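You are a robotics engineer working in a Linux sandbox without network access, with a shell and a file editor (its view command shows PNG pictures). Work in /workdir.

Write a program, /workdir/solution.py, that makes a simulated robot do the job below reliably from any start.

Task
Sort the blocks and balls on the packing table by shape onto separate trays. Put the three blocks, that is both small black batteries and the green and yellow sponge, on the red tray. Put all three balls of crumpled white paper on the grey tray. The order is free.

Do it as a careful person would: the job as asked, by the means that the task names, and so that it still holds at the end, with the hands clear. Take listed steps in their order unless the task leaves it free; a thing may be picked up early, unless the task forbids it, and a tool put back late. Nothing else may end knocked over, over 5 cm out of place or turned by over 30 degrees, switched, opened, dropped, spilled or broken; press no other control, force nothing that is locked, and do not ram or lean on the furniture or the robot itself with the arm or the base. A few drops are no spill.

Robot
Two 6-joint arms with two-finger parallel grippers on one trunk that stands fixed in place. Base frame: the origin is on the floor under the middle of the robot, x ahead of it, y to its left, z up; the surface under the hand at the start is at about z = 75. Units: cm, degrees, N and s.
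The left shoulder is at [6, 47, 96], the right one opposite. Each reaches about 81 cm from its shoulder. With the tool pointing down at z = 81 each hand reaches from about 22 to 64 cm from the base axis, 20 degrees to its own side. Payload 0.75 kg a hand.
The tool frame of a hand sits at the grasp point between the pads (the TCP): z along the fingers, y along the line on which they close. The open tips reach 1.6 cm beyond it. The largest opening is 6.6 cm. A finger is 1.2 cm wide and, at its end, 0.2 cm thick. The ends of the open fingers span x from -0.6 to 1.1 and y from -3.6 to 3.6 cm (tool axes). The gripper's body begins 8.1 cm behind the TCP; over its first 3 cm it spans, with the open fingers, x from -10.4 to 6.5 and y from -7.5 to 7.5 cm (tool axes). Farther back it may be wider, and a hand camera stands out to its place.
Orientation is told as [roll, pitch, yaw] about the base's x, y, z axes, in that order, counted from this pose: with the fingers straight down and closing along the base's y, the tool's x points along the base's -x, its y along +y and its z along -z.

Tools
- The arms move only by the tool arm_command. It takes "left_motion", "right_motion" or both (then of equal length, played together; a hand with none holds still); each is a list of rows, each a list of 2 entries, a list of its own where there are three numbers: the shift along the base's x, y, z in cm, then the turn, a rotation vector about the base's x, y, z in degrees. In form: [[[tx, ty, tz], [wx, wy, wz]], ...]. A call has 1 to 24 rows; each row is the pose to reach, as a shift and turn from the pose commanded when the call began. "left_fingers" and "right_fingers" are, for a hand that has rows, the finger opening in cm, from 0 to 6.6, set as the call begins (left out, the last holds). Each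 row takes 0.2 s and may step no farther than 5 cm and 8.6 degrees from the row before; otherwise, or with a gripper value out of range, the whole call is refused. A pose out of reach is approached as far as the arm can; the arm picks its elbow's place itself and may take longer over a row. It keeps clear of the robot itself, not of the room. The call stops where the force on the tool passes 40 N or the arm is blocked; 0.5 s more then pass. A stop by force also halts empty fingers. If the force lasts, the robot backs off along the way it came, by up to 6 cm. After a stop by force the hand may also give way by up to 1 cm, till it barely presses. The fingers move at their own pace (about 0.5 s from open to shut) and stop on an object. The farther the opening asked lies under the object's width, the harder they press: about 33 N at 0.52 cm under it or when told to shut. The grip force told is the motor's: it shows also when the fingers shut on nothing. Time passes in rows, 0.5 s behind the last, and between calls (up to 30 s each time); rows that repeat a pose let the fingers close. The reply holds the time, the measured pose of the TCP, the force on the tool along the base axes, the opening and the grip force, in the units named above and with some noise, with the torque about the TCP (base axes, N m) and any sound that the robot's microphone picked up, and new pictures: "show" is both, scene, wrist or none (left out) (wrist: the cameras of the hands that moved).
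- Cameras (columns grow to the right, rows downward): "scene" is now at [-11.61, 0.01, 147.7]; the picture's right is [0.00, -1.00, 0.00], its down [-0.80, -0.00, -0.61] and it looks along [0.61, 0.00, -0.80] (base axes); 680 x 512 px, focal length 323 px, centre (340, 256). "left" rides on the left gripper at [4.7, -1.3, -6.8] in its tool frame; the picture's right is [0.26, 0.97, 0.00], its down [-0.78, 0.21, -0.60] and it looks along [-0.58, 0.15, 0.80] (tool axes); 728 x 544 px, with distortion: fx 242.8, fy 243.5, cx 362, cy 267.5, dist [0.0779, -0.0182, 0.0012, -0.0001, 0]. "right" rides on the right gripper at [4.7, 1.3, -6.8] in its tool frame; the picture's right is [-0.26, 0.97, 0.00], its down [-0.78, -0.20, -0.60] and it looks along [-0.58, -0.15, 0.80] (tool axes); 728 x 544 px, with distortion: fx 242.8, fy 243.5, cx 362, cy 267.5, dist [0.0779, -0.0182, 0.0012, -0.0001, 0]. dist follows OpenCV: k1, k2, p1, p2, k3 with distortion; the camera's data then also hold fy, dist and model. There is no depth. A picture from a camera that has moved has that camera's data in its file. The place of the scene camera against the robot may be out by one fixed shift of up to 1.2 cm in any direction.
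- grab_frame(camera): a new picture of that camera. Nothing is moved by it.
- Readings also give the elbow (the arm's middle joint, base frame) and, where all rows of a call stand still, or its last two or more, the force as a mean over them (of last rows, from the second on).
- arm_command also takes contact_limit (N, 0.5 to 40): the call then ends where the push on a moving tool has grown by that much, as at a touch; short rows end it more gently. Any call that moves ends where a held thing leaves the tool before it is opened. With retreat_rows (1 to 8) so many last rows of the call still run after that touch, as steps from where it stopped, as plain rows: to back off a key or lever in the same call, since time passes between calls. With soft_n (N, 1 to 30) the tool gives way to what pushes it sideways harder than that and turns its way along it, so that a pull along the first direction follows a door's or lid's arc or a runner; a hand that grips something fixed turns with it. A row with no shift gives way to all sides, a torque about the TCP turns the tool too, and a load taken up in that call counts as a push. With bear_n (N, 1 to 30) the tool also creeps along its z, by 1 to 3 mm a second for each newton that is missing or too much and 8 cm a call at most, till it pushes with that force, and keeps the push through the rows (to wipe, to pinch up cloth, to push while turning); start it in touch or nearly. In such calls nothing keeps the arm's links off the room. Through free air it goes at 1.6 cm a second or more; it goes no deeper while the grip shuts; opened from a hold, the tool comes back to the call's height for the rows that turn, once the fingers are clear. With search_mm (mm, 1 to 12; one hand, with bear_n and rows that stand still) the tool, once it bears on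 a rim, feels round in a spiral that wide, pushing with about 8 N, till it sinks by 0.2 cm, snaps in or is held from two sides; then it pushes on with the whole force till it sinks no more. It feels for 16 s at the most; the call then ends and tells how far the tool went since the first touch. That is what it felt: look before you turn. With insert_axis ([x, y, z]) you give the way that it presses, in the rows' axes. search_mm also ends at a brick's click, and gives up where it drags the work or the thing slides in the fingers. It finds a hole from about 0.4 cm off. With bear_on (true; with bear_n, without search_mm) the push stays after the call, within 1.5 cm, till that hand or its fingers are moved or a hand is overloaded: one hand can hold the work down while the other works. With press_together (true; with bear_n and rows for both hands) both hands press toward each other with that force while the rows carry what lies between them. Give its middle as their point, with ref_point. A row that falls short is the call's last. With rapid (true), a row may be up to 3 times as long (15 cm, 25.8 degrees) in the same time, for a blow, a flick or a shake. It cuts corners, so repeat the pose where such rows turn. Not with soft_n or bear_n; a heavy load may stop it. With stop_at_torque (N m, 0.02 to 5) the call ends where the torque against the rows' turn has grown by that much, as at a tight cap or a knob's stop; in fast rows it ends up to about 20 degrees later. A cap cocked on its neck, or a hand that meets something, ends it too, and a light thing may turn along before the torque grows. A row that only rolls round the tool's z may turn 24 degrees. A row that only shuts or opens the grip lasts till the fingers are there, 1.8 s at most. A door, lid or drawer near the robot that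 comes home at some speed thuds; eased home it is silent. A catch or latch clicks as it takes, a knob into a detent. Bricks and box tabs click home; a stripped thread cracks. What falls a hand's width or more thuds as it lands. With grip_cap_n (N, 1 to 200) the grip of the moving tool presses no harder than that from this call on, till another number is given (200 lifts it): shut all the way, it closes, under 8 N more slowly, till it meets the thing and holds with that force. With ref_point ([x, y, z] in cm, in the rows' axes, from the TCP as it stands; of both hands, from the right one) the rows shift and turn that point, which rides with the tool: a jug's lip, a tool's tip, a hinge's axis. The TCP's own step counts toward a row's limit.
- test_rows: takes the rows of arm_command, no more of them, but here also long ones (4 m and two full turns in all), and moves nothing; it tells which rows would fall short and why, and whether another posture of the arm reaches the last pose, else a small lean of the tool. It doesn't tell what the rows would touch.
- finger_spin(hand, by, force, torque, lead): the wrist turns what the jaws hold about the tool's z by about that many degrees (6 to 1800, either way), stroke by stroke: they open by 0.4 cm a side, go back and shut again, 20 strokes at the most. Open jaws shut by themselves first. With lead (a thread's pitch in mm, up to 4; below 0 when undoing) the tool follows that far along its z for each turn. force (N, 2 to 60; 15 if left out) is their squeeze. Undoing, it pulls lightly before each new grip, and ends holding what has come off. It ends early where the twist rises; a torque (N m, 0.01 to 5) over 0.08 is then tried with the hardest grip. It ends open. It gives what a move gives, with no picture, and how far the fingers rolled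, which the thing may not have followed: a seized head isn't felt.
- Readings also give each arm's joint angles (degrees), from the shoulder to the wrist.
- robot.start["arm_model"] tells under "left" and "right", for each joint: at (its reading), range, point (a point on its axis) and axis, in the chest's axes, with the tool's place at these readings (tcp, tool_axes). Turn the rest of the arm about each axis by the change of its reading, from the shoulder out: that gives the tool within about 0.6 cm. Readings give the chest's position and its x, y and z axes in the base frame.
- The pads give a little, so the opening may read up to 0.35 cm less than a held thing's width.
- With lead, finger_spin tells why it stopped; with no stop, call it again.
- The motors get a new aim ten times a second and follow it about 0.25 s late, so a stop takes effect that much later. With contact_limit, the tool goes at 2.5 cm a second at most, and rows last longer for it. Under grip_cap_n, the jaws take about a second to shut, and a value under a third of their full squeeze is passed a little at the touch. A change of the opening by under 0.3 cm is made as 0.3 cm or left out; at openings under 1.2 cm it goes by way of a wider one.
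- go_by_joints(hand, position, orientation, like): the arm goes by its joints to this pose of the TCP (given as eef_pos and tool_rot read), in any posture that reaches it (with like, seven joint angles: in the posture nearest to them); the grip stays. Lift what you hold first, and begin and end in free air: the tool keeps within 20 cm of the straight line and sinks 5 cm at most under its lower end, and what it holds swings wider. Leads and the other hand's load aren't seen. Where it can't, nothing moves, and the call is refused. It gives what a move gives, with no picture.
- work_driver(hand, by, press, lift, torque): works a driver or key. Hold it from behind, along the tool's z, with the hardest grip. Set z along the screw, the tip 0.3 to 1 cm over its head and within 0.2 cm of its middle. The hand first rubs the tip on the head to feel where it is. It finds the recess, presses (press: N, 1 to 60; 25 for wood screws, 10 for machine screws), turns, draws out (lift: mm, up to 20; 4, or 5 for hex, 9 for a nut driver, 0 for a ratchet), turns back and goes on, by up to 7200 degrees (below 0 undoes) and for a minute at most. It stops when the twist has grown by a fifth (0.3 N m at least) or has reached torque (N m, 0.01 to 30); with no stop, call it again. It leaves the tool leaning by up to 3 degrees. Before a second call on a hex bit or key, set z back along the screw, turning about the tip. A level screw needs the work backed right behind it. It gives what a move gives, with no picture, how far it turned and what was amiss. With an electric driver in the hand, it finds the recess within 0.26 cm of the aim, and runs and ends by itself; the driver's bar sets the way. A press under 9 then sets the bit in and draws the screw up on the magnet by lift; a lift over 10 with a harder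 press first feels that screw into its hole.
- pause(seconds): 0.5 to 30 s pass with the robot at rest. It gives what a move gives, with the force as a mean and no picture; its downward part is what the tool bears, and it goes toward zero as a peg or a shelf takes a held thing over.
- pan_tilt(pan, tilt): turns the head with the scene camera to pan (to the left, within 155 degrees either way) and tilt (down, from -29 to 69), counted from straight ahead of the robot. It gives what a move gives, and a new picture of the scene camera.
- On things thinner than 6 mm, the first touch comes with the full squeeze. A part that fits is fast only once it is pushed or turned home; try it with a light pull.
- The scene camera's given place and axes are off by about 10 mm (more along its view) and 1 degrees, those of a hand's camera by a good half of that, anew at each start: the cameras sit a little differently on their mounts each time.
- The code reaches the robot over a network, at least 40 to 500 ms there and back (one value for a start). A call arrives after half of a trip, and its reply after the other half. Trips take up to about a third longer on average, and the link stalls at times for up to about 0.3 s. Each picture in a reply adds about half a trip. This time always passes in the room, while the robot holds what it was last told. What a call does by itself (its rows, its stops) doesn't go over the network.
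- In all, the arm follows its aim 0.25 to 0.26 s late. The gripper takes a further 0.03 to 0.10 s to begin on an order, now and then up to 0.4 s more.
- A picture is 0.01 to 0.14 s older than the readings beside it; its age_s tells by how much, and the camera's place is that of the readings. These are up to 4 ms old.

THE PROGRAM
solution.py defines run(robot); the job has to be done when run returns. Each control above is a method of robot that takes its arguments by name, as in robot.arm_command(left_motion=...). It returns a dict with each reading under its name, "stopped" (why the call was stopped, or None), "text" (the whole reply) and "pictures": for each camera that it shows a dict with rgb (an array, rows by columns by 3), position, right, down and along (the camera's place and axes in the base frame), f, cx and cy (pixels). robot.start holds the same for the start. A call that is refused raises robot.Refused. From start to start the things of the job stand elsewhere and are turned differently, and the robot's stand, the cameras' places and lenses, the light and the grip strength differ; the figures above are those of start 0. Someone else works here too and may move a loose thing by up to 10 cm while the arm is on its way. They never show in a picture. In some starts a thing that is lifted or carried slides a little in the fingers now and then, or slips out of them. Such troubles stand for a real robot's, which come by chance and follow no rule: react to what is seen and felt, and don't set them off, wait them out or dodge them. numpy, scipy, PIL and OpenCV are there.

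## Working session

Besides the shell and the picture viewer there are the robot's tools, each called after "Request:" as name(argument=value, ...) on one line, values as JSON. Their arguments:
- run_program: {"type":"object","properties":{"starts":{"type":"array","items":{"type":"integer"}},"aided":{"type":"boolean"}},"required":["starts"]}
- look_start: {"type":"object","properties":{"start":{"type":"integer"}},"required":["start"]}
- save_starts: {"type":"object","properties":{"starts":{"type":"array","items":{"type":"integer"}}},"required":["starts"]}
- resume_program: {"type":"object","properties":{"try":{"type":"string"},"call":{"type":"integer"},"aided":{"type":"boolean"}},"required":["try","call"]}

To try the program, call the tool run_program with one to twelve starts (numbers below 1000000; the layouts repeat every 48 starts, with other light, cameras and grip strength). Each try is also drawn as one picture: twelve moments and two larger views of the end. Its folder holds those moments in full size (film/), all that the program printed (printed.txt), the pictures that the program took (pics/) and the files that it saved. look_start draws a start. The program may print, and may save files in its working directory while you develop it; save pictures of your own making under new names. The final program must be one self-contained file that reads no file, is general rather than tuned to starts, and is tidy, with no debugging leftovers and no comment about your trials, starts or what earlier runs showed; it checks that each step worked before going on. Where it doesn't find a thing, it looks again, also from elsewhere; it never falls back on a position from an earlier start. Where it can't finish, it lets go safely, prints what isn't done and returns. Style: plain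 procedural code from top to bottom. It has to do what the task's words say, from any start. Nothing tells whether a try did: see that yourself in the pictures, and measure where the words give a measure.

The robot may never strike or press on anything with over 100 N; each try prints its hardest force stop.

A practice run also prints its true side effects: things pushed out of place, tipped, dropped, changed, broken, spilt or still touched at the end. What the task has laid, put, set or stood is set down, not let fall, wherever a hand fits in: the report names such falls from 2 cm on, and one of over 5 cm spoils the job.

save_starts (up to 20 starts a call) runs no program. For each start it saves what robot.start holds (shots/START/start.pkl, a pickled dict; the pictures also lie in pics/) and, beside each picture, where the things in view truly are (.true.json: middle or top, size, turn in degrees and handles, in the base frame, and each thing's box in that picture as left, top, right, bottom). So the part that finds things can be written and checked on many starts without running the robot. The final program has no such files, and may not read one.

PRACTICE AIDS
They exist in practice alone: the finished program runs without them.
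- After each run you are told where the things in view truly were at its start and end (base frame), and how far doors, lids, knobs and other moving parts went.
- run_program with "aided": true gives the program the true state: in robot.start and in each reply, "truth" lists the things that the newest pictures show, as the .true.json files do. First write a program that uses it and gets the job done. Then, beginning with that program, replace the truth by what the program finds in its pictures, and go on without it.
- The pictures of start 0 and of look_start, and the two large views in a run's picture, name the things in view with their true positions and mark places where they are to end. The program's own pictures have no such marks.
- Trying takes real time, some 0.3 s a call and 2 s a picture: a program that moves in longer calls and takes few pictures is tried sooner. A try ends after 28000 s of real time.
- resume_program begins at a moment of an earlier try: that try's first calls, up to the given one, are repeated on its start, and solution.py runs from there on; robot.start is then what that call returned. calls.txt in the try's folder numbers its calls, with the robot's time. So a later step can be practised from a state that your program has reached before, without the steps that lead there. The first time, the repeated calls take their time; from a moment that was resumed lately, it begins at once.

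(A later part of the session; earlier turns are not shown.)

Request:
run_program(starts=[1010,1011,1012,1013,1014,1015,1016,1017,1018,1019,1020,1021], aided=false)

```text
start 1010: the program ran to its end; ended at 473 s after 249 calls; force stops 0; side effects: none; picture: runs/048_start1010/film.png
truly, at the start (base frame, cm): printer battery middle [25.5, -15.3, 76.5], turned -175.0 degrees; red tray top [60.0, -5.0, 75.3], turned -90.0 degrees; printer battery middle [32.6, 9.0, 76.5], turned -63.0 degrees; sponge middle [26.5, -31.1, 76.6]; crumpled wrapper middle [30.5, 19.3, 77.0], turned -99.0 degrees; grey tray top [58.0, 16.5, 75.4], turned -90.0 degrees; paper ball middle [25.2, -2.9, 77.2], turned -121.0 degrees; paper ball middle [37.0, 29.1, 77.2], turned -17.0 degrees; mailer box left flap middle [60.7, -20.4, 80.8], turned to 180.1 degrees (shut 0.0, open 180.0); red tray middle [60.0, -5.0, 77.5], turned -90.0 degrees; green pass sticker middle [50.0, 30.1, 75.1], turned -90.0 degrees; grey tray middle [58.0, 16.5, 76.5], turned -90.0 degrees; green pass sticker middle [55.0, 30.5, 75.1], turned -80.0 degrees; sticker sheet middle [55.0, 30.5, 75.0], turned -86.0 degrees; long wrapped lamp middle [60.6, -27.3, 77.4], turned -89.0 degrees; short wrapped lamp middle [59.3, -32.3, 77.4], turned -88.0 degrees
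truly, at the end (base frame, cm): printer battery middle [49.6, -10.1, 76.9], turned 94.0 degrees; red tray top [60.0, -5.0, 75.3], turned -90.0 degrees; printer battery middle [51.6, -1.8, 76.9], turned -55.0 degrees; sponge middle [60.1, -6.3, 77.0]; crumpled wrapper middle [53.5, 13.4, 77.4], turned 1.0 degrees; grey tray top [58.0, 16.5, 75.4], turned -90.0 degrees; paper ball middle [52.6, 20.4, 77.7], turned -143.0 degrees; paper ball middle [60.5, 20.0, 77.7], turned -40.0 degrees; mailer box right flap middle [61.7, -47.4, 82.6], turned to 152.0 degrees (shut 0.0, open 180.0); parcel scale middle [59.5, 51.5, 75.9], turned -90.0 degrees; green pass sticker middle [50.0, 30.1, 75.1], turned -90.0 degrees; long wrapped lamp middle [61.8, -41.2, 77.4], turned -88.0 degrees; long wrapped lamp middle [61.1, -36.5, 77.4], turned -88.0 degrees; green pass sticker middle [55.0, 30.5, 75.1], turned -80.0 degrees; sticker sheet middle [55.0, 30.5, 75.0], turned -86.0 degrees; short wrapped lamp middle [59.3, -32.3, 77.4], turned -88.0 degrees
truly, parts that move: mailer box left flap turns from 0 (shut) to 180 (open) degrees: 180.1 at the start, 180.1 to 180.1 on the way, 180.1 at the end; mailer box right flap turns from 0 (shut) to 180 (open) degrees: 152 at the start, 152 to 152 on the way, 152 at the end; parcel scale tare button slides from 0 (shut) to 2 (open) mm: -0 at the start, -0 to -0 on the way, -0 at the end; mailer box lid turns from 0 (shut) to 180 (open) degrees: 180.4 at the start, 180.4 to 180.4 on the way, 180.4 at the end
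Done: the blocks are on the red tray, the balls on the grey tray.

start 1011: the program ran to its end; ended at 382 s after 233 calls; force stops 0; side effects: none; picture: runs/048_start1011/film.png
truly, at the start (base frame, cm): printer battery middle [25.4, -25.4, 76.5], turned 7.0 degrees; red tray top [60.0, -15.0, 75.3], turned -90.0 degrees; printer battery middle [38.3, 5.1, 76.5], turned -167.0 degrees; sponge middle [41.8, -42.6, 76.6]; crumpled wrapper middle [25.1, 18.8, 77.0], turned 17.0 degrees; grey tray top [58.0, 6.5, 75.4], turned -90.0 degrees; paper ball middle [26.6, -12.8, 77.2], turned 51.0 degrees; paper ball middle [34.5, 28.4, 77.2], turned -41.0 degrees; green pass sticker middle [50.0, 20.1, 75.1], turned -90.0 degrees; green pass sticker middle [55.0, 20.5, 75.1], turned -80.0 degrees; sticker sheet middle [55.0, 20.5, 75.0], turned -86.0 degrees; grey tray middle [58.0, 6.5, 76.5], turned -90.0 degrees; parcel scale tare button middle [48.8, 34.0, 76.9], slid to -0.0 (shut 0.0, open 0.2); green pass sticker middle [60.0, 20.8, 75.1], turned -70.0 degrees; red tray middle [60.0, -15.0, 77.5], turned -90.0 degrees
truly, at the end (base frame, cm): printer battery middle [49.0, -19.3, 76.9], turned 0.0 degrees; red tray top [60.0, -15.0, 75.3], turned -90.0 degrees; printer battery middle [51.4, -10.1, 76.9], turned 105.0 degrees; sponge middle [58.0, -17.5, 77.0]; crumpled wrapper middle [59.6, 10.3, 77.4], turned 131.0 degrees; grey tray top [57.9, 6.5, 75.4], turned -90.0 degrees; paper ball middle [52.4, 2.2, 77.7], turned 112.0 degrees; paper ball middle [51.5, 10.3, 77.7], turned -60.0 degrees; mailer box right flap middle [61.7, -57.4, 82.6], turned to 152.0 degrees (shut 0.0, open 180.0); parcel scale tare button middle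 [48.8, 34.0, 76.9], slid to -0.0 (shut 0.0, open 0.2); short wrapped lamp middle [59.3, -42.3, 77.4], turned -88.0 degrees; long wrapped lamp middle [61.1, -46.5, 77.4], turned -88.0 degrees; long wrapped lamp middle [61.8, -51.2, 77.4], turned -88.0 degrees; mailer box middle [60.9, -44.2, 78.0], turned -88.0 degrees; parcel scale middle [59.5, 41.5, 75.9], turned -90.0 degrees; long wrapped lamp middle [60.6, -37.3, 77.4], turned -89.0 degrees
truly, parts that move: parcel scale tare button slides from 0 (shut) to 2 (open) mm: -0 at the start, -0 to -0 on the way, -0 at the end; mailer box right flap turns from 0 (shut) to 180 (open) degrees: 152 at the start, 152 to 152 on the way, 152 at the end; mailer box left flap turns from 0 (shut) to 180 (open) degrees: 180.1 at the start, 180.1 to 180.1 on the way, 180.1 at the end; mailer box lid turns from 0 (shut) to 180 (open) degrees: 180.4 at the start, 180.4 to 180.4 on the way, 180.4 at the end
Done: the blocks are on the red tray, the balls on the grey tray.

start 1012: the program ran to its end; ended at 487 s after 331 calls; force stops 0; side effects: none; picture: runs/048_start1012/film.png
truly, at the start (base frame, cm): printer battery middle [33.8, -16.2, 76.5], turned 10.0 degrees; red tray top [65.0, 0.0, 75.3], turned -90.0 degrees; printer battery middle [40.9, 8.3, 76.5], turned -11.0 degrees; sponge middle [39.7, -31.2, 76.6]; crumpled wrapper middle [46.5, 24.8, 77.0], turned -94.0 degrees; grey tray top [63.0, 21.5, 75.4], turned -90.0 degrees; paper ball middle [28.8, 3.3, 77.2], turned -174.0 degrees; paper ball middle [43.5, 46.2, 77.2], turned -78.0 degrees; mailer box left flap middle [65.7, -15.4, 80.8], turned to 180.1 degrees (shut 0.0, open 180.0); red tray middle [65.0, 0.0, 77.5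], turned -90.0 degrees; green pass sticker middle [55.0, 35.1, 75.1], turned -90.0 degrees; grey tray middle [63.0, 21.5, 76.5], turned -90.0 degrees; long wrapped lamp middle [65.6, -22.3, 77.4], turned -89.0 degrees; green pass sticker middle [60.0, 35.5, 75.1], turned -80.0 degrees; sticker sheet middle [60.0, 35.5, 75.0], turned -86.0 degrees; short wrapped lamp middle [64.3, -27.3, 77.4], turned -88.0 degrees
truly, at the end (base frame, cm): printer battery middle [53.7, -4.0, 76.9], turned -92.0 degrees; red tray top [64.6, 0.2, 75.3], turned -90.0 degrees; printer battery middle [53.2, 4.5, 76.9], turned 3.0 degrees; sponge middle [62.5, 2.7, 77.0]; crumpled wrapper middle [58.6, 17.9, 77.4], turned 164.0 degrees; grey tray top [63.0, 21.5, 75.4], turned -90.0 degrees; paper ball middle [57.2, 25.7, 77.7], turned -162.0 degrees; paper ball middle [68.2, 25.5, 77.7], turned -143.0 degrees; green pass sticker middle [55.0, 35.1, 75.1], turned -90.0 degrees; mailer box right flap middle [66.7, -42.4, 82.6], turned to 152.0 degrees (shut 0.0, open 180.0); parcel scale middle [64.5, 56.5, 75.9], turned -90.0 degrees; green pass sticker middle [60.0, 35.5, 75.1], turned -80.0 degrees; sticker sheet middle [60.0, 35.5, 75.0], turned -86.0 degrees
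truly, parts that move: mailer box left flap turns from 0 (shut) to 180 (open) degrees: 180.1 at the start, 180.1 to 180.1 on the way, 180.1 at the end; mailer box right flap turns from 0 (shut) to 180 (open) degrees: 152 at the start, 152 to 152 on the way, 152 at the end; parcel scale tare button slides from 0 (shut) to 2 (open) mm: -0 at the start, -0 to -0 on the way, -0 at the end
Done: the blocks are on the red tray, the balls on the grey tray.

start 1013: the program ran to its end; ended at 465 s after 263 calls; force stops 0; side effects: none; picture: runs/048_start1013/film.png
truly, at the start (base frame, cm): printer battery middle [28.1, -17.7, 76.5], turned 13.0 degrees; red tray top [64.3, -6.7, 75.3], turned -93.0 degrees; printer battery middle [27.6, 5.6, 76.5], turned -33.0 degrees; sponge middle [35.9, -31.1, 76.6]; crumpled wrapper middle [23.9, 20.1, 77.0], turned -66.0 degrees; grey tray top [58.0, 16.5, 75.4], turned -90.0 degrees; paper ball middle [38.4, -3.9, 77.2], turned -89.0 degrees; paper ball middle [40.3, 25.8, 77.2], turned 162.0 degrees; green pass sticker middle [50.0, 30.1, 75.1], turned -90.0 degrees; mailer box left flap middle [60.7, -20.4, 80.8], turned to 180.1 degrees (shut 0.0, open 180.0); green pass sticker middle [55.0, 30.5, 75.1], turned -80.0 degrees; sticker sheet middle [55.0, 30.5, 75.0], turned -86.0 degrees; grey tray middle [58.0, 16.5, 76.5], turned -90.0 degrees; parcel scale tare button middle [48.7, 44.1, 76.9], slid to -0.0 (shut 0.0, open 0.2); green pass sticker middle [60.0, 30.8, 75.1], turned -70.0 degrees; long wrapped lamp middle [60.6, -27.3, 77.4], turned -89.0 degrees
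truly, at the end (base frame, cm): printer battery middle [55.7, -2.0, 76.9], turned -46.0 degrees; red tray top [64.3, -6.7, 75.3], turned -93.0 degrees; printer battery middle [53.9, -10.8, 76.9], turned -106.0 degrees; sponge middle [63.1, -7.0, 77.0]; crumpled wrapper middle [54.1, 21.5, 77.4], turned -1.0 degrees; grey tray top [58.0, 16.5, 75.4], turned -90.0 degrees; paper ball middle [64.0, 20.5, 77.7], turned -65.0 degrees; paper ball middle [52.1, 13.1, 77.7], turned 140.0 degrees; mailer box right flap middle [61.7, -47.4, 82.6], turned to 152.0 degrees (shut 0.0, open 180.0); parcel scale middle [59.5, 51.5, 75.9], turned -90.0 degrees; green pass sticker middle [50.0, 30.1, 75.1], turned -90.0 degrees; green pass sticker middle [55.0, 30.5, 75.1], turned -80.0 degrees; sticker sheet middle [55.0, 30.5, 75.0], turned -86.0 degrees; long wrapped lamp middle [61.8, -41.1, 77.4], turned -88.0 degrees; long wrapped lamp middle [61.1, -36.5, 77.4], turned -88.0 degrees; short wrapped lamp middle [59.3, -32.3, 77.4], turned -88.0 degrees
truly, parts that move: mailer box left flap turns from 0 (shut) to 180 (open) degrees: 180.1 at the start, 180.1 to 180.1 on the way, 180.1 at the end; parcel scale tare button slides from 0 (shut) to 2 (open) mm: -0 at the start, -0 to -0 on the way, -0 at the end; mailer box right flap turns from 0 (shut) to 180 (open) degrees: 152 at the start, 152 to 152 on the way, 152 at the end; mailer box lid turns from 0 (shut) to 180 (open) degrees: 180.4 at the start, 180.4 to 180.4 on the way, 180.4 at the end
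Done: the blocks are on the red tray, the balls on the grey tray.

start 1014: the program ran to its end; ended at 387 s after 262 calls; force stops 0; side effects: none; picture: runs/048_start1014/film.png
truly, at the start (base frame, cm): printer battery middle [29.8, -8.2, 76.5], turned -108.0 degrees; red tray top [64.6, -13.0, 75.3], turned -93.0 degrees; printer battery middle [28.7, 6.7, 76.5], turned -41.0 degrees; sponge middle [26.9, -39.9, 76.6]; crumpled wrapper middle [22.5, 18.0, 77.0], turned 24.0 degrees; grey tray top [53.0, 11.5, 75.4], turned -90.0 degrees; paper ball middle [42.0, -9.1, 77.2], turned 169.0 degrees; paper ball middle [34.8, 30.3, 77.2], turned 121.0 degrees; green pass sticker middle [45.0, 25.1, 75.1], turned -90.0 degrees; green pass sticker middle [50.0, 25.5, 75.1], turned -80.0 degrees; sticker sheet middle [50.0, 25.5, 75.0], turned -86.0 degrees; grey tray middle [53.0, 11.5, 76.5], turned -90.0 degrees; parcel scale tare button middle [43.7, 39.1, 76.9], slid to -0.0 (shut 0.0, open 0.2); green pass sticker middle [55.0, 25.8, 75.1], turned -70.0 degrees; mailer box left flap middle [55.7, -25.4, 80.8], turned to 180.1 degrees (shut 0.0, open 180.0)
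truly, at the end (base frame, cm): printer battery middle [52.9, -14.8, 76.9], turned -88.0 degrees; red tray top [63.9, -12.5, 75.3], turned -93.0 degrees; printer battery middle [53.5, -5.2, 76.9], turned -58.0 degrees; sponge middle [61.4, -10.4, 77.0]; crumpled wrapper middle [55.9, 15.1, 77.4], turned 146.0 degrees; grey tray top [53.0, 11.5, 75.4], turned -90.0 degrees; paper ball middle [49.7, 7.2, 77.7], turned -160.0 degrees; paper ball middle [46.7, 15.0, 77.7], turned 88.0 degrees; mailer box right flap middle [56.7, -52.4, 82.6], turned to 152.0 degrees (shut 0.0, open 180.0); parcel scale middle [54.5, 46.5, 75.9], turned -90.0 degrees; long wrapped lamp middle [56.8, -46.1, 77.4], turned -88.0 degrees; long wrapped lamp middle [56.1, -41.5, 77.4], turned -88.0 degrees; short wrapped lamp middle [54.3, -37.3, 77.4], turned -88.0 degrees; mailer box middle [56.0, -39.2, 78.0], turned -88.0 degrees; long wrapped lamp middle [55.6, -32.3, 77.4], turned -89.0 degrees; blue bin middle [60.0, -73.2, 81.5], turned -96.0 degrees
truly, parts that move: parcel scale tare button slides from 0 (shut) to 2 (open) mm: -0 at the start, -0 to -0 on the way, -0 at the end; mailer box left flap turns from 0 (shut) to 180 (open) degrees: 180.1 at the start, 180.1 to 180.1 on the way, 180.1 at the end; mailer box right flap turns from 0 (shut) to 180 (open) degrees: 152 at the start, 152 to 152 on the way, 152 at the end; mailer box lid turns from 0 (shut) to 180 (open) degrees: 180.4 at the start, 180.4 to 180.4 on the way, 180.4 at the end
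Done: the blocks are on the red tray, the balls on the grey tray.

start 1015: the program ran to its end; ended at 375 s after 247 calls; force stops 0; side effects: none; picture: runs/048_start1015/film.png
truly, at the start (base frame, cm): printer battery middle [24.1, -20.6, 76.5], turned 24.0 degrees; red tray top [60.0, -15.0, 75.3], turned -90.0 degrees; printer battery middle [36.6, 2.1, 76.5], turned 165.0 degrees; sponge middle [32.2, -33.1, 76.6]; crumpled wrapper middle [33.4, 15.6, 77.0], turned 148.0 degrees; grey tray top [58.0, 6.5, 75.4], turned -90.0 degrees; paper ball middle [25.8, -6.4, 77.2], turned 4.0 degrees; paper ball middle [36.2, 30.7, 77.2], turned -74.0 degrees; green pass sticker middle [50.0, 20.1, 75.1], turned -90.0 degrees; green pass sticker middle [55.0, 20.5, 75.1], turned -80.0 degrees; sticker sheet middle [55.0, 20.5, 75.0], turned -86.0 degrees; mailer box left flap middle [60.7, -30.4, 80.8], turned to 180.1 degrees (shut 0.0, open 180.0); grey tray middle [58.0, 6.5, 76.5], turned -90.0 degrees; red tray middle [60.0, -15.0, 77.5], turned -90.0 degrees; green pass sticker middle [60.0, 20.8, 75.1], turned -70.0 degrees; long wrapped lamp middle [60.6, -37.3, 77.4], turned -89.0 degrees
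truly, at the end (base frame, cm): printer battery middle [51.9, -10.2, 76.9], turned -83.0 degrees; red tray top [60.0, -15.0, 75.3], turned -90.0 degrees; printer battery middle [49.0, -18.1, 76.9], turned 172.0 degrees; sponge middle [57.4, -18.2, 77.0]; crumpled wrapper middle [51.5, 9.0, 77.4], turned 109.0 degrees; grey tray top [57.1, 6.3, 75.3], turned -91.0 degrees; paper ball middle [60.0, 8.9, 77.6], turned 115.0 degrees; paper ball middle [50.6, 0.7, 77.6], turned -113.0 degrees; mailer box right flap middle [61.7, -57.4, 82.6], turned to 152.0 degrees (shut 0.0, open 180.0); parcel scale tare button middle [48.8, 34.0, 76.9], slid to -0.0 (shut 0.0, open 0.2); short wrapped lamp middle [59.3, -42.3, 77.4], turned -88.0 degrees; long wrapped lamp middle [61.1, -46.5, 77.4], turned -88.0 degrees; long wrapped lamp middle [61.8, -51.2, 77.4], turned -88.0 degrees; mailer box middle [60.9, -44.2, 78.0], turned -88.0 degrees; long wrapped lamp middle [60.6, -37.3, 77.4], turned -89.0 degrees; parcel scale middle [59.5, 41.5, 75.9], turned -90.0 degrees
truly, parts that move: mailer box left flap turns from 0 (shut) to 180 (open) degrees: 180.1 at the start, 180.1 to 180.1 on the way, 180.1 at the end; mailer box right flap turns from 0 (shut) to 180 (open) degrees: 152 at the start, 152 to 152 on the way, 152 at the end; parcel scale tare button slides from 0 (shut) to 2 (open) mm: -0 at the start, -0 to -0 on the way, -0 at the end; mailer box lid turns from 0 (shut) to 180 (open) degrees: 180.4 at the start, 180.4 to 180.4 on the way, 180.4 at the end
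Done: the blocks are on the red tray, the balls on the grey tray.

start 1016: the program ran to its end; ended at 459 s after 244 calls; force stops 0; side effects: none; picture: runs/048_start1016/film.png
truly, at the start (base frame, cm): printer battery middle [29.9, -23.6, 76.5], turned 137.0 degrees; red tray top [55.0, -5.0, 75.3], turned -90.0 degrees; printer battery middle [26.1, 17.6, 76.5], turned -107.0 degrees; sponge middle [34.4, -35.5, 76.6]; crumpled wrapper middle [34.4, 29.1, 77.0], turned -127.0 degrees; grey tray top [53.0, 16.5, 75.4], turned -90.0 degrees; paper ball middle [25.8, 5.9, 77.2], turned 52.0 degrees; paper ball middle [28.7, 41.9, 77.2], turned -146.0 degrees; green pass sticker middle [45.0, 30.1, 75.1], turned -90.0 degrees; mailer box left flap middle [55.7, -20.4, 80.8], turned to 180.1 degrees (shut 0.0, open 180.0); green pass sticker middle [50.0, 30.5, 75.1], turned -80.0 degrees; sticker sheet middle [50.0, 30.5, 75.0], turned -86.0 degrees; red tray middle [55.0, -5.0, 77.5], turned -90.0 degrees; grey tray middle [53.0, 16.5, 76.5], turned -90.0 degrees; parcel scale tare button middle [43.7, 44.1, 76.9], slid to -0.0 (shut 0.0, open 0.2); green pass sticker middle [55.0, 30.8, 75.1], turned -70.0 degrees
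truly, at the end (base frame, cm): printer battery middle [44.5, -9.4, 76.9], turned 178.0 degrees; red tray top [55.0, -5.0, 75.3], turned -90.0 degrees; printer battery middle [43.2, -0.9, 76.9], turned 70.0 degrees; sponge middle [52.7, -6.6, 77.0]; crumpled wrapper middle [51.8, 12.6, 77.4], turned 175.0 degrees; grey tray top [53.0, 16.5, 75.4], turned -90.0 degrees; paper ball middle [46.7, 20.4, 77.7], turned 38.0 degrees; paper ball middle [54.6, 20.4, 77.7], turned 152.0 degrees; mailer box right flap middle [56.7, -47.4, 82.6], turned to 152.0 degrees (shut 0.0, open 180.0); parcel scale middle [54.5, 51.5, 75.9], turned -90.0 degrees; long wrapped lamp middle [56.8, -41.1, 77.4], turned -88.0 degrees; green pass sticker middle [45.0, 30.1, 75.1], turned -90.0 degrees; blue bin middle [60.0, -68.2, 81.5], turned -96.0 degrees; long wrapped lamp middle [56.1, -36.5, 77.4], turned -88.0 degrees; short wrapped lamp middle [54.3, -32.3, 77.4], turned -88.0 degrees; mailer box middle [56.0, -34.2, 78.0], turned -88.0 degrees
truly, parts that move: mailer box left flap turns from 0 (shut) to 180 (open) degrees: 180.1 at the start, 180.1 to 180.1 on the way, 180.1 at the end; parcel scale tare button slides from 0 (shut) to 2 (open) mm: -0 at the start, -0 to -0 on the way, -0 at the end; mailer box right flap turns from 0 (shut) to 180 (open) degrees: 152 at the start, 152 to 152 on the way, 152 at the end
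Done: the blocks are on the red tray, the balls on the grey tray.

start 1017: the program ran to its end; ended at 422 s after 280 calls; force stops 0; side effects: none; picture: runs/048_start1017/film.png
truly, at the start (base frame, cm): printer battery middle [45.8, -26.9, 76.5], turned 44.0 degrees; red tray top [60.0, -10.0, 75.3], turned -90.0 degrees; printer battery middle [25.7, 6.8, 76.5], turned -93.0 degrees; sponge middle [25.6, -28.5, 76.6]; crumpled wrapper middle [38.6, 15.4, 77.0], turned 130.0 degrees; grey tray top [58.0, 11.5, 75.4], turned -90.0 degrees; paper ball middle [28.4, -0.7, 77.2], turned -171.0 degrees; paper ball middle [30.8, 33.4, 77.2], turned -133.0 degrees; green pass sticker middle [50.0, 25.1, 75.1], turned -90.0 degrees; green pass sticker middle [55.0, 25.5, 75.1], turned -80.0 degrees; sticker sheet middle [55.0, 25.5, 75.0], turned -86.0 degrees; grey tray middle [58.0, 11.5, 76.5], turned -90.0 degrees; green pass sticker middle [60.0, 25.8, 75.1], turned -70.0 degrees; mailer box left flap middle [60.7, -25.4, 80.8], turned to 180.1 degrees (shut 0.0, open 180.0); red tray middle [60.0, -10.0, 77.5], turned -90.0 degrees; marker pen middle [71.0, 27.0, 75.9], turned -70.0 degrees
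truly, at the end (base frame, cm): printer battery middle [50.8, -6.7, 76.9], turned 107.0 degrees; red tray top [60.0, -10.0, 75.3], turned -90.0 degrees; printer battery middle [51.0, -14.8, 76.9], turned -87.0 degrees; sponge middle [60.5, -11.3, 77.0]; crumpled wrapper middle [63.1, 16.2, 77.4], turned 144.0 degrees; grey tray top [58.0, 11.7, 75.4], turned -90.0 degrees; paper ball middle [52.2, 16.8, 77.7], turned -169.0 degrees; paper ball middle [52.8, 9.5, 77.7], turned -169.0 degrees; mailer box right flap middle [61.7, -52.4, 82.6], turned to 152.0 degrees (shut 0.0, open 180.0); parcel scale middle [59.5, 46.5, 75.9], turned -90.0 degrees; long wrapped lamp middle [61.8, -46.2, 77.4], turned -88.0 degrees; long wrapped lamp middle [61.1, -41.5, 77.4], turned -88.0 degrees; short wrapped lamp middle [59.3, -37.3, 77.4], turned -88.0 degrees; mailer box middle [60.9, -39.2, 78.0], turned -88.0 degrees; green pass sticker middle [50.0, 25.1, 75.1], turned -90.0 degrees; long wrapped lamp middle [60.6, -32.3, 77.4], turned -89.0 degrees
truly, parts that move: mailer box left flap turns from 0 (shut) to 180 (open) degrees: 180.1 at the start, 180.1 to 180.1 on the way, 180.1 at the end; mailer box right flap turns from 0 (shut) to 180 (open) degrees: 152 at the start, 152 to 152 on the way, 152 at the end; parcel scale tare button slides from 0 (shut) to 2 (open) mm: -0 at the start, -0 to -0 on the way, -0 at the end; mailer box lid turns from 0 (shut) to 180 (open) degrees: 180.4 at the start, 180.4 to 180.4 on the way, 180.4 at the end
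Done: the blocks are on the red tray, the balls on the grey tray.

start 1018: the program ran to its end; ended at 381 s after 250 calls; force stops 0; side effects: none; picture: runs/048_start1018/film.png
truly, at the start (base frame, cm): printer battery middle [29.2, -15.0, 76.5], turned -150.0 degrees; red tray top [65.0, 0.0, 75.3], turned -90.0 degrees; printer battery middle [42.7, 11.4, 76.5], turned -46.0 degrees; sponge middle [47.7, -18.9, 76.6]; crumpled wrapper middle [35.3, 26.8, 77.0], turned -103.0 degrees; grey tray top [63.0, 21.5, 75.4], turned -90.0 degrees; paper ball middle [33.2, 12.6, 77.2], turned -146.0 degrees; paper ball middle [29.4, 38.4, 77.2], turned -32.0 degrees; mailer box left flap middle [65.7, -15.4, 80.8], turned to 180.1 degrees (shut 0.0, open 180.0); green pass sticker middle [55.0, 35.1, 75.1], turned -90.0 degrees; long wrapped lamp middle [65.6, -22.3, 77.4], turned -89.0 degrees; red tray middle [65.0, 0.0, 77.5], turned -90.0 degrees; short wrapped lamp middle [64.3, -27.3, 77.4], turned -88.0 degrees; grey tray middle [63.0, 21.5, 76.5], turned -90.0 degrees; green pass sticker middle [60.0, 35.5, 75.1], turned -80.0 degrees; sticker sheet middle [60.0, 35.5, 75.0], turned -86.0 degrees
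truly, at the end (base frame, cm): printer battery middle [52.0, -5.2, 76.9], turned -178.0 degrees; red tray top [64.1, -0.3, 75.3], turned -91.0 degrees; printer battery middle [54.2, 4.6, 76.9], turned -97.0 degrees; sponge middle [61.8, -2.2, 77.0]; crumpled wrapper middle [58.4, 18.4, 77.4], turned -23.0 degrees; grey tray top [62.7, 21.6, 75.4], turned -90.0 degrees; paper ball middle [65.8, 25.0, 77.7], turned -147.0 degrees; paper ball middle [56.5, 25.6, 77.7], turned -68.0 degrees; parcel scale tare button middle [53.7, 49.1, 76.9], slid to -0.0 (shut 0.0, open 0.2); green pass sticker middle [55.0, 35.2, 75.1], turned -90.0 degrees; mailer box right flap middle [66.7, -42.4, 82.6], turned to 152.0 degrees (shut 0.0, open 180.0); parcel scale middle [64.5, 56.5, 75.9], turned -90.0 degrees; green pass sticker middle [60.0, 35.5, 75.1], turned -80.0 degrees; sticker sheet middle [60.0, 35.5, 75.0], turned -86.0 degrees
truly, parts that move: mailer box left flap turns from 0 (shut) to 180 (open) degrees: 180.1 at the start, 180.1 to 180.1 on the way, 180.1 at the end; mailer box right flap turns from 0 (shut) to 180 (open) degrees: 152 at the start, 152 to 152 on the way, 152 at the end; parcel scale tare button slides from 0 (shut) to 2 (open) mm: -0 at the start, -0 to -0 on the way, -0 at the end
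Done: the blocks are on the red tray, the balls on the grey tray.

start 1019: the program ran to its end; ended at 484 s after 261 calls; force stops 0; side effects: none; picture: runs/048_start1019/film.png
truly, at the start (base frame, cm): printer battery middle [28.3, -26.6, 76.5], turned -4.0 degrees; red tray top [60.0, -10.0, 75.3], turned -90.0 degrees; printer battery middle [34.7, 14.1, 76.5], turned 116.0 degrees; sponge middle [38.4, -41.6, 76.6]; crumpled wrapper middle [28.8, 25.6, 77.0], turned 148.0 degrees; grey tray top [58.0, 11.5, 75.4], turned -90.0 degrees; paper ball middle [34.4, -5.7, 77.2], turned -116.0 degrees; paper ball middle [42.3, 26.6, 77.2], turned -172.0 degrees; green pass sticker middle [50.0, 25.1, 75.1], turned -90.0 degrees; mailer box left flap middle [60.7, -25.4, 80.8], turned to 180.1 degrees (shut 0.0, open 180.0); grey tray middle [58.0, 11.5, 76.5], turned -90.0 degrees; red tray middle [60.0, -10.0, 77.5], turned -90.0 degrees; green pass sticker middle [55.0, 25.5, 75.1], turned -80.0 degrees; sticker sheet middle [55.0, 25.5, 75.0], turned -86.0 degrees; green pass sticker middle [60.0, 25.8, 75.1], turned -70.0 degrees; long wrapped lamp middle [60.6, -32.3, 77.4], turned -89.0 degrees
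truly, at the end (base frame, cm): printer battery middle [51.2, -5.0, 76.9], turned -64.0 degrees; red tray top [60.0, -10.0, 75.3], turned -90.0 degrees; printer battery middle [49.0, -14.2, 76.9], turned -3.0 degrees; sponge middle [58.1, -12.6, 77.0]; crumpled wrapper middle [54.2, 9.0, 77.4], turned 178.0 degrees; grey tray top [58.0, 11.5, 75.4], turned -90.0 degrees; paper ball middle [62.1, 14.8, 77.7], turned -104.0 degrees; paper ball middle [52.4, 16.4, 77.7], turned 147.0 degrees; parcel scale tare button middle [48.8, 39.0, 76.9], slid to -0.0 (shut 0.0, open 0.2); mailer box right flap middle [61.7, -52.4, 82.6], turned to 152.0 degrees (shut 0.0, open 180.0); long wrapped lamp middle [61.8, -46.2, 77.4], turned -88.0 degrees; long wrapped lamp middle [61.1, -41.5, 77.4], turned -88.0 degrees; parcel scale middle [59.5, 46.5, 75.9], turned -90.0 degrees; short wrapped lamp middle [59.3, -37.3, 77.4], turned -88.0 degrees; mailer box middle [60.9, -39.2, 78.0], turned -88.0 degrees; long wrapped lamp middle [60.6, -32.3, 77.4], turned -89.0 degrees
truly, parts that move: mailer box left flap turns from 0 (shut) to 180 (open) degrees: 180.1 at the start, 180.1 to 180.1 on the way, 180.1 at the end; mailer box right flap turns from 0 (shut) to 180 (open) degrees: 152 at the start, 152 to 152 on the way, 152 at the end; parcel scale tare button slides from 0 (shut) to 2 (open) mm: -0 at the start, -0 to -0 on the way, -0 at the end; mailer box lid turns from 0 (shut) to 180 (open) degrees: 180.4 at the start, 180.4 to 180.4 on the way, 180.4 at the end
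Done: the blocks are on the red tray, the balls on the grey tray.

start 1020: the program ran to its end; ended at 346 s after 234 calls; force stops 0; side effects: none; picture: runs/048_start1020/film.png
truly, at the start (base frame, cm): printer battery middle [24.3, -12.1, 76.5], turned 49.0 degrees; red tray top [55.0, -5.0, 75.3], turned -90.0 degrees; printer battery middle [27.3, 12.4, 76.5], turned 71.0 degrees; sponge middle [27.5, -28.2, 76.6]; crumpled wrapper middle [33.9, 25.1, 76.8], turned 68.0 degrees; grey tray top [53.0, 16.5, 75.4], turned -90.0 degrees; paper ball middle [29.7, 3.0, 77.2], turned 8.0 degrees; paper ball middle [28.1, 33.5, 77.2], turned -40.0 degrees; green pass sticker middle [45.0, 30.1, 75.1], turned -90.0 degrees; green pass sticker middle [50.0, 30.5, 75.1], turned -80.0 degrees; sticker sheet middle [50.0, 30.5, 75.0], turned -86.0 degrees; parcel scale tare button middle [43.7, 44.1, 76.9], slid to -0.0 (shut 0.0, open 0.2); green pass sticker middle [55.0, 30.8, 75.1], turned -70.0 degrees; grey tray middle [53.0, 16.5, 76.5], turned -90.0 degrees; red tray middle [55.0, -5.0, 77.5], turned -90.0 degrees; mailer box left flap middle [55.7, -20.4, 80.8], turned to 180.1 degrees (shut 0.0, open 180.0)
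truly, at the end (base frame, cm): printer battery middle [54.7, -7.4, 76.9], turned -33.0 degrees; red tray top [55.0, -5.0, 75.3], turned -90.0 degrees; printer battery middle [44.7, 0.3, 76.9], turned 90.0 degrees; sponge middle [44.5, -8.0, 77.0]; crumpled wrapper middle [49.1, 13.0, 77.2], turned -180.0 degrees; grey tray top [53.0, 16.5, 75.4], turned -90.0 degrees; paper ball middle [47.1, 20.4, 77.7], turned 15.0 degrees; paper ball middle [54.8, 20.3, 77.7], turned -53.0 degrees; parcel scale tare button middle [43.7, 44.1, 76.9], slid to -0.0 (shut 0.0, open 0.2); mailer box right flap middle [56.7, -47.4, 82.6], turned to 152.0 degrees (shut 0.0, open 180.0); parcel scale middle [54.5, 51.5, 75.9], turned -90.0 degrees; long wrapped lamp middle [56.8, -41.1, 77.4], turned -88.0 degrees; long wrapped lamp middle [56.1, -36.5, 77.4], turned -88.0 degrees; green pass sticker middle [45.0, 30.1, 75.1], turned -90.0 degrees; blue bin middle [60.0, -68.2, 81.5], turned -96.0 degrees; short wrapped lamp middle [54.3, -32.3, 77.4], turned -88.0 degrees
truly, parts that move: parcel scale tare button slides from 0 (shut) to 2 (open) mm: -0 at the start, -0 to -0 on the way, -0 at the end; mailer box left flap turns from 0 (shut) to 180 (open) degrees: 180.1 at the start, 180.1 to 180.1 on the way, 180.1 at the end; mailer box right flap turns from 0 (shut) to 180 (open) degrees: 152 at the start, 152 to 152 on the way, 152 at the end; mailer box lid turns from 0 (shut) to 180 (open) degrees: 180.4 at the start, 180.4 to 180.4 on the way, 180.4 at the end
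Done: the blocks are on the red tray, the balls on the grey tray.

start 1021: the program ran to its end; ended at 371 s after 247 calls; force stops 0; side effects: none; picture: runs/048_start1021/film.png
truly, at the start (base frame, cm): printer battery middle [27.4, -12.1, 76.5], turned -89.0 degrees; red tray top [60.0, -5.0, 75.3], turned -90.0 degrees; printer battery middle [40.2, 11.4, 76.5], turned 128.0 degrees; sponge middle [40.6, -30.1, 76.6]; crumpled wrapper middle [34.5, 22.0, 77.0], turned 62.0 degrees; grey tray top [58.0, 16.5, 75.4], turned -90.0 degrees; paper ball middle [33.8, 2.8, 77.2], turned -31.0 degrees; paper ball middle [38.1, 35.5, 77.2], turned 151.0 degrees; green pass sticker middle [50.0, 30.1, 75.1], turned -90.0 degrees; mailer box left flap middle [60.7, -20.4, 80.8], turned to 180.1 degrees (shut 0.0, open 180.0); green pass sticker middle [55.0, 30.5, 75.1], turned -80.0 degrees; sticker sheet middle [55.0, 30.5, 75.0], turned -86.0 degrees; red tray middle [60.0, -5.0, 77.5], turned -90.0 degrees; parcel scale tare button middle [48.8, 44.0, 76.9], slid to -0.0 (shut 0.0, open 0.2); grey tray middle [58.0, 16.5, 76.5], turned -90.0 degrees; long wrapped lamp middle [60.6, -27.3, 77.4], turned -89.0 degrees
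truly, at the end (base frame, cm): printer battery middle [50.4, -10.3, 76.9], turned -93.0 degrees; red tray top [60.0, -5.0, 75.3], turned -90.0 degrees; printer battery middle [51.5, -2.5, 76.9], turned 30.0 degrees; sponge middle [60.1, -6.4, 77.0]; crumpled wrapper middle [53.4, 12.9, 77.4], turned 177.0 degrees; grey tray top [58.0, 16.5, 75.4], turned -90.0 degrees; paper ball middle [61.9, 20.3, 77.7], turned -28.0 degrees; paper ball middle [52.5, 20.7, 77.7], turned 123.0 degrees; parcel scale tare button middle [48.8, 44.0, 76.9], slid to -0.0 (shut 0.0, open 0.2); mailer box right flap middle [61.7, -47.4, 82.6], turned to 152.0 degrees (shut 0.0, open 180.0); parcel scale middle [59.5, 51.5, 75.9], turned -90.0 degrees; green pass sticker middle [50.0, 30.1, 75.1], turned -90.0 degrees; long wrapped lamp middle [61.8, -41.2, 77.4], turned -88.0 degrees; long wrapped lamp middle [61.1, -36.5, 77.4], turned -88.0 degrees; green pass sticker middle [55.0, 30.5, 75.1], turned -80.0 degrees; sticker sheet middle [55.0, 30.5, 75.0], turned -86.0 degrees
truly, parts that move: mailer box left flap turns from 0 (shut) to 180 (open) degrees: 180.1 at the start, 180.1 to 180.1 on the way, 180.1 at the end; parcel scale tare button slides from 0 (shut) to 2 (open) mm: -0 at the start, -0 to -0 on the way, -0 at the end; mailer box right flap turns from 0 (shut) to 180 (open) degrees: 152 at the start, 152 to 152 on the way, 152 at the end; mailer box lid turns from 0 (shut) to 180 (open) degrees: 180.4 at the start, 180.4 to 180.4 on the way, 180.4 at the end
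Done: the blocks are on the red tray, the balls on the grey tray.
```

```bash
cd /workdir && ls runs/048_start1010 runs/048_start1010/film && cat > /tmp/chk.py <<'E'
import numpy as np
# start: red(x,y,yaw), grey, [(x,y,z,yaw) battery x2, sponge], [wrapper, ball x2]
D={
1010:((60,-5,-90),(58,16.5,-90),[(49.6,-10.1,76.9),(51.6,-1.8,76.9),(60.1,-6.3,77.0)],[(53.5,13.4,77.4),(52.6,20.4,77.7),(60.5,20,77.7)]),
1011:((60,-15,-90),(57.9,6.5,-90),[(49,-19.3,76.9),(51.4,-10.1,76.9),(58,-17.5,77)],[(59.6,10.3,77.4),(52.4,2.2,77.7),(51.5,10.3,77.7)]),
1012:((64.6,.2,-90),(63,21.5,-90),[(53.7,-4,76.9),(53.2,4.5,76.9),(62.5,2.7,77)],[(58.6,17.9,77.4),(57.2,25.7,77.7),(68.2,25.5,77.7)]),
1013:((64.3,-6.7,-93),(58,16.5,-90),[(55.7,-2,76.9),(53.9,-10.8,76.9),(63.1,-7,77)],[(54.1,21.5,77.4),(64,20.5,77.7),(52.1,13.1,77.7)]),
1014:((63.9,-12.5,-93),(53,11.5,-90),[(52.9,-14.8,76.9),(53.5,-5.2,76.9),(61.4,-10.4,77)],[(55.9,15.1,77.4),(49.7,7.2,77.7),(46.7,15,77.7)]),
1015:((60,-15,-90),(57.1,6.3,-91),[(51.9,-10.2,76.9),(49,-18.1,76.9),(57.4,-18.2,77)],[(51.5,9,77.4),(60,8.9,77.6),(50.6,.7,77.6)]),
1016:((55,-5,-90),(53,16.5,-90),[(44.5,-9.4,76.9),(43.2,-.9,76.9),(52.7,-6.6,77)],[(51.8,12.6,77.4),(46.7,20.4,77.7),(54.6,20.4,77.7)]),
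1017:((60,-10,-90),(58,11.7,-90),[(50.8,-6.7,76.9),(51,-14.8,76.9),(60.5,-11.3,77)],[(63.1,16.2,77.4),(52.2,16.8,77.7),(52.8,9.5,77.7)]),
1018:((64.1,-.3,-91),(62.7,21.6,-90),[(52,-5.2,76.9),(54.2,4.6,76.9),(61.8,-2.2,77)],[(58.4,18.4,77.4),(65.8,25,77.7),(56.5,25.6,77.7)]),
1019:((60,-10,-90),(58,11.5,-90),[(51.2,-5,76.9),(49,-14.2,76.9),(58.1,-12.6,77)],[(54.2,9,77.4),(62.1,14.8,77.7),(52.4,16.4,77.7)]),
1020:((55,-5,-90),(53,16.5,-90),[(54.7,-7.4,76.9),(44.7,.3,76.9),(44.5,-8,77)],[(49.1,13,77.2),(47.1,20.4,77.7),(54.8,20.3,77.7)]),
1021:((60,-5,-90),(58,16.5,-90),[(50.4,-10.3,76.9),(51.5,-2.5,76.9),(60.1,-6.4,77)],[(53.4,12.9,77.4),(61.9,20.3,77.7),(52.5,20.7,77.7)]),
}
for s,(r,g,b,p) in D.items():
    out=[]
    for t,size,th in((r,(34,22),b),(g,(24,20),p)):
        a=np.radians(t[2]+90);R=np.array([[np.cos(a),np.sin(a)],[-np.sin(a),np.cos(a)]])
        out.append([round(float((np.array(size)/2-abs(R@(np.array(q[:2])-t[:2]))).min()),1) for q in th])
    print(s,'middle to nearest wall: red',out[0],'grey',out[1])
E
python3 /tmp/chk.py
```

```text
runs/048_start1010:
calls.txt
film
film.png
pics
printed.txt
solution.py

runs/048_start1010/film:
00_0s.png
01_16s.png
02_34s.png
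03_79s.png
04_101s.png
05_133s.png
06_163s.png
07_206s.png
08_251s.png
09_345s.png
10_412s.png
11_473s.png
1010 middle to nearest wall: red [5.9, 7.8, 9.7] grey [6.9, 6.1, 6.5]
1011 middle to nearest wall: red [6.0, 6.1, 8.5] grey [6.2, 5.7, 5.6]
1012 middle to nearest wall: red [6.1, 5.6, 8.5] grey [6.4, 5.8, 6.0]
1013 middle to nearest wall: red [6.8, 6.4, 10.6] grey [5.0, 6.0, 6.1]
1014 middle to nearest wall: red [6.1, 4.3, 9.0] grey [6.4, 5.7, 5.7]
1015 middle to nearest wall: red [6.2, 6.0, 7.8] grey [6.4, 7.3, 4.3]
1016 middle to nearest wall: red [6.5, 5.2, 9.4] grey [6.1, 5.7, 6.1]
1017 middle to nearest wall: red [7.7, 6.2, 9.7] grey [5.5, 4.9, 6.8]
1018 middle to nearest wall: red [5.0, 6.3, 9.1] grey [6.8, 6.6, 5.8]
1019 middle to nearest wall: red [6.0, 6.0, 8.4] grey [7.5, 6.7, 5.1]
1020 middle to nearest wall: red [8.6, 5.7, 6.5] grey [6.5, 6.1, 6.2]
1021 middle to nearest wall: red [5.7, 8.5, 9.6] grey [6.4, 6.2, 5.8]
```

View /workdir/runs/048_start1012/film.png

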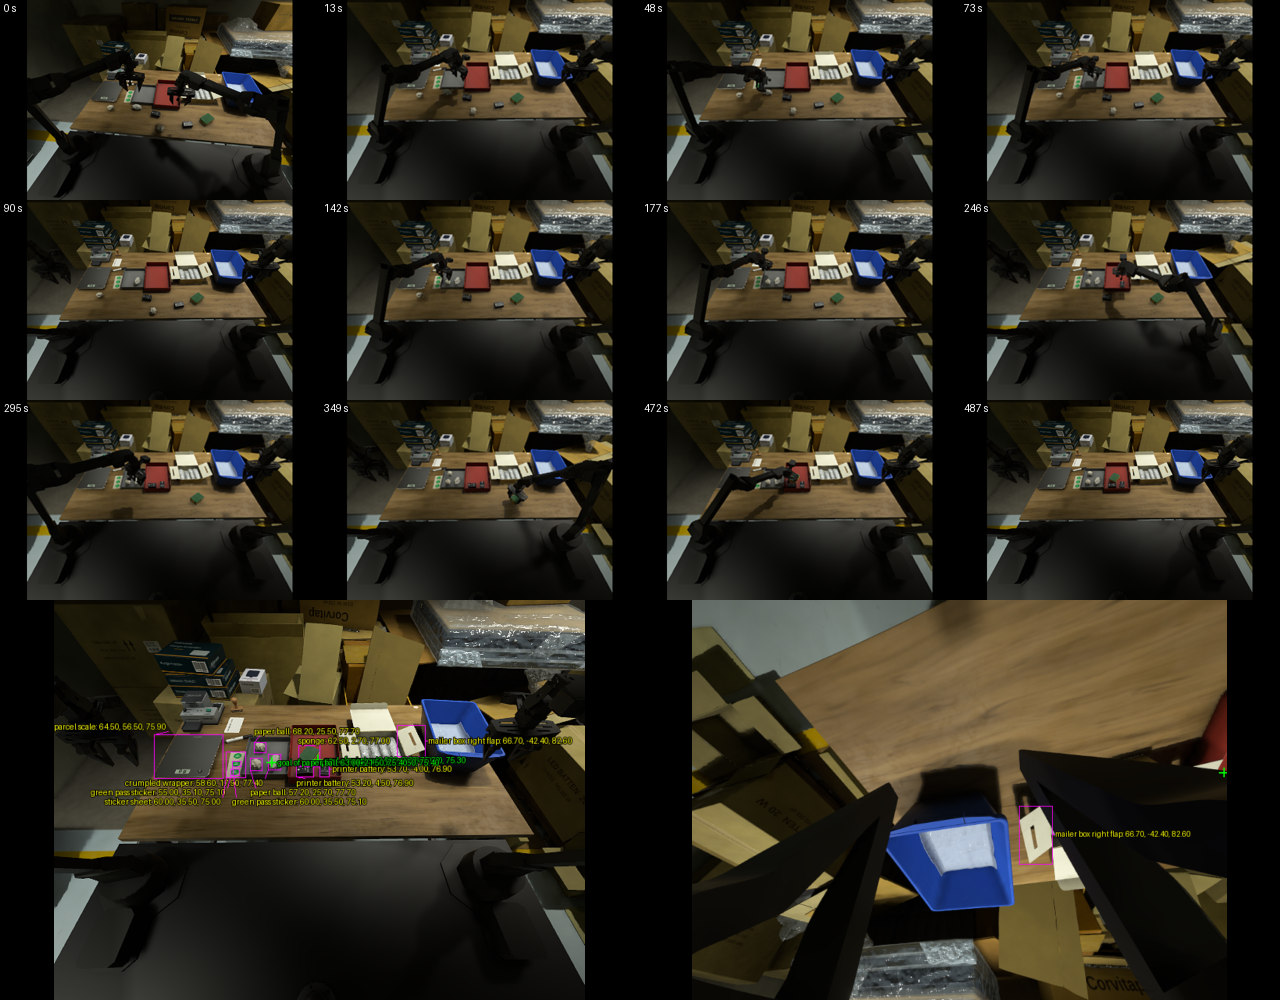

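```bash
cd /workdir && python3 - <<'E'
import glob,cv2,numpy as np
ims=[]
for s in range(1010,1022):
    f=sorted(glob.glob(f'runs/048_start{s}/film/*.png'))[-1]
    im=cv2.imread(f);h,w=im.shape[:2]
    c=im[int(h*.25):int(h*.63),int(w*.22):int(w*.72)]
    c=cv2.resize(c,(480,274),interpolation=cv2.INTER_CUBIC)
    c=np.clip((c/255.)**0.7*255,0,255).astype(np.uint8)
    cv2.putText(c,str(s),(5,20),0,.7,(0,255,255),2);ims.append(c)
cv2.imwrite('/tmp/ends.png',np.vstack([np.hstack(ims[i:i+3]) for i in range(0,12,3)]))
E
head -30 runs/048_start1012/calls.txt | cut -c1-260; cat runs/048_start1012/printed.txt
```

```text
1 2.3 s arm_command
2 5.3 s arm_command
3 6.6 s pan_tilt
4 6.9 s grab_frame
5 10.9 s arm_command
6 11.1 s grab_frame
7 13.4 s arm_command
8 13.6 s grab_frame
9 16.5 s arm_command
10 19.0 s arm_command
11 22.3 s arm_command
12 22.5 s grab_frame
13 24.5 s arm_command
14 24.7 s grab_frame
15 27.4 s arm_command
16 30.1 s arm_command
17 30.2 s grab_frame
18 42.0 s arm_command
19 43.3 s arm_command
20 44.2 s arm_command
21 45.1 s arm_command
22 45.3 s grab_frame
23 48.2 s arm_command
24 49.3 s arm_command
25 49.5 s grab_frame
26 52.2 s arm_command
27 53.5 s arm_command
28 54.7 s arm_command
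29 56.0 s arm_command
30 56.9 s arm_command
Done: the blocks are on the red tray, the balls on the grey tray.
```

View /tmp/ends.png

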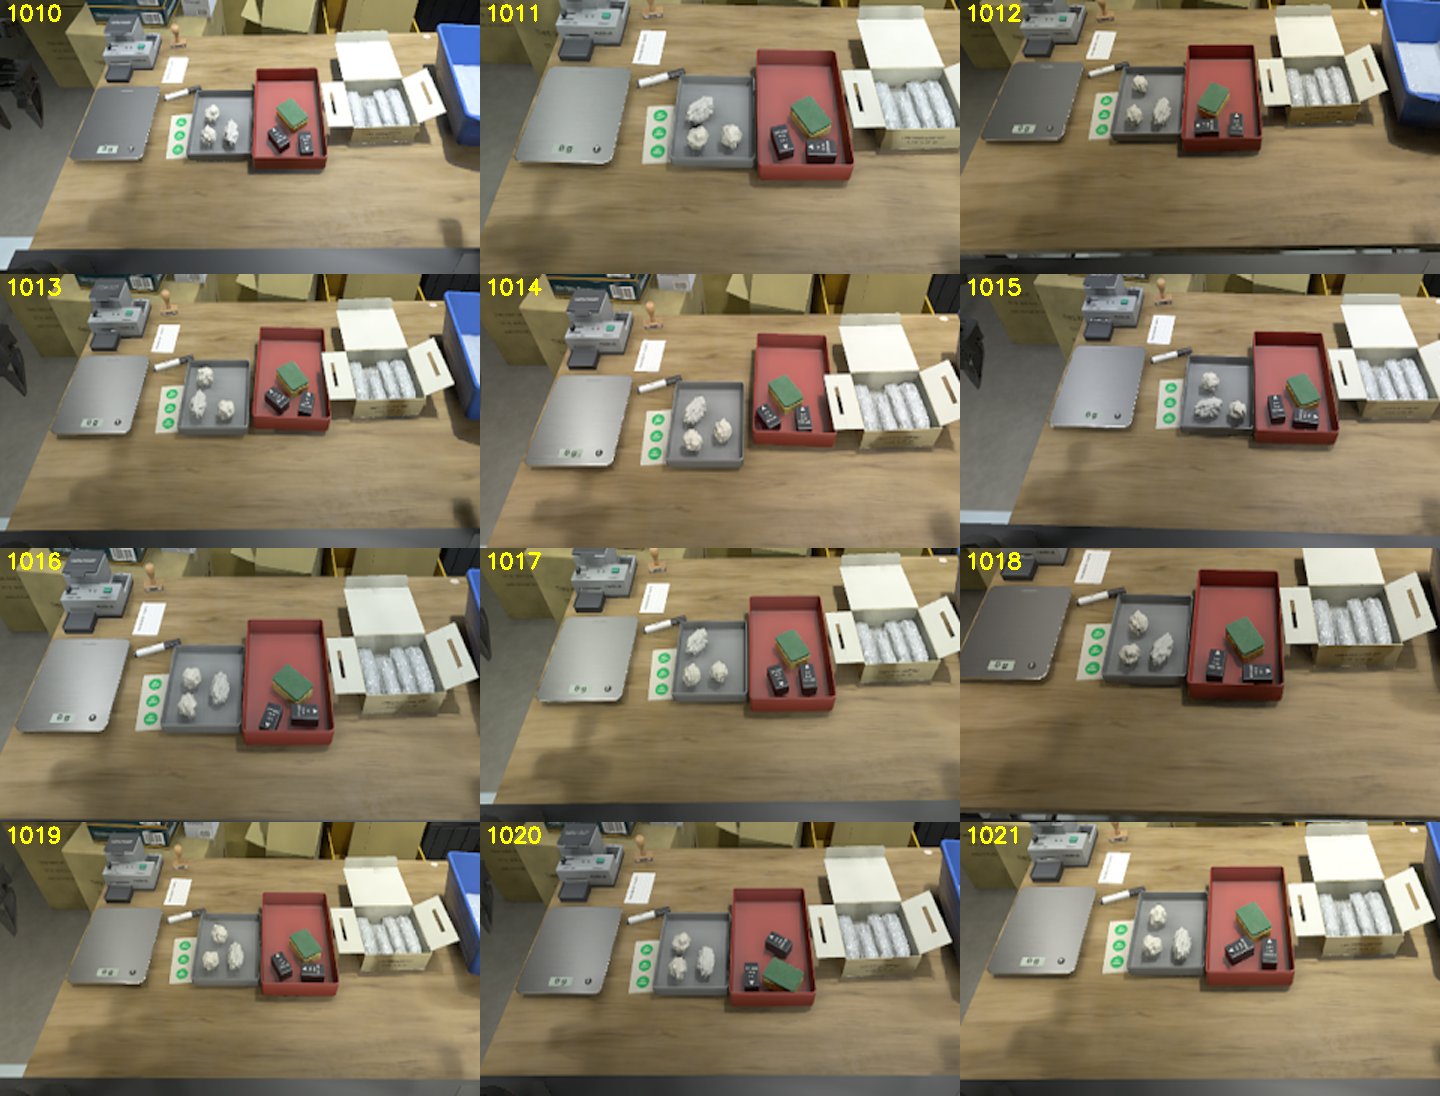

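```bash
cd /workdir && mkdir -p old10 && cp -r parts solution.py old10/ && for s in $(seq 1010 1021); do echo $s scene pics: $(ls runs/048_start$s/pics/*scene.png | wc -l) $(awk '{print $4}' runs/048_start$s/calls.txt | sort | uniq -c | tr '\n' ' '); done; ls runs/048_start1012/pics | head -8
```

```text
1010 scene pics: 11 211 arm_command 37 grab_frame 1 pan_tilt
1011 scene pics: 10 199 arm_command 33 grab_frame 1 pan_tilt
1012 scene pics: 11 282 arm_command 48 grab_frame 1 pan_tilt
1013 scene pics: 10 226 arm_command 36 grab_frame 1 pan_tilt
1014 scene pics: 11 223 arm_command 38 grab_frame 1 pan_tilt
1015 scene pics: 10 213 arm_command 33 grab_frame 1 pan_tilt
1016 scene pics: 11 206 arm_command 37 grab_frame 1 pan_tilt
1017 scene pics: 10 238 arm_command 41 grab_frame 1 pan_tilt
1018 scene pics: 11 212 arm_command 37 grab_frame 1 pan_tilt
1019 scene pics: 11 223 arm_command 37 grab_frame 1 pan_tilt
1020 scene pics: 10 198 arm_command 35 grab_frame 1 pan_tilt
1021 scene pics: 10 212 arm_command 34 grab_frame 1 pan_tilt
000_left.json
000_left.png
000_right.json
000_right.png
000_scene.json
000_scene.png
004_scene.json
004_scene.png
```

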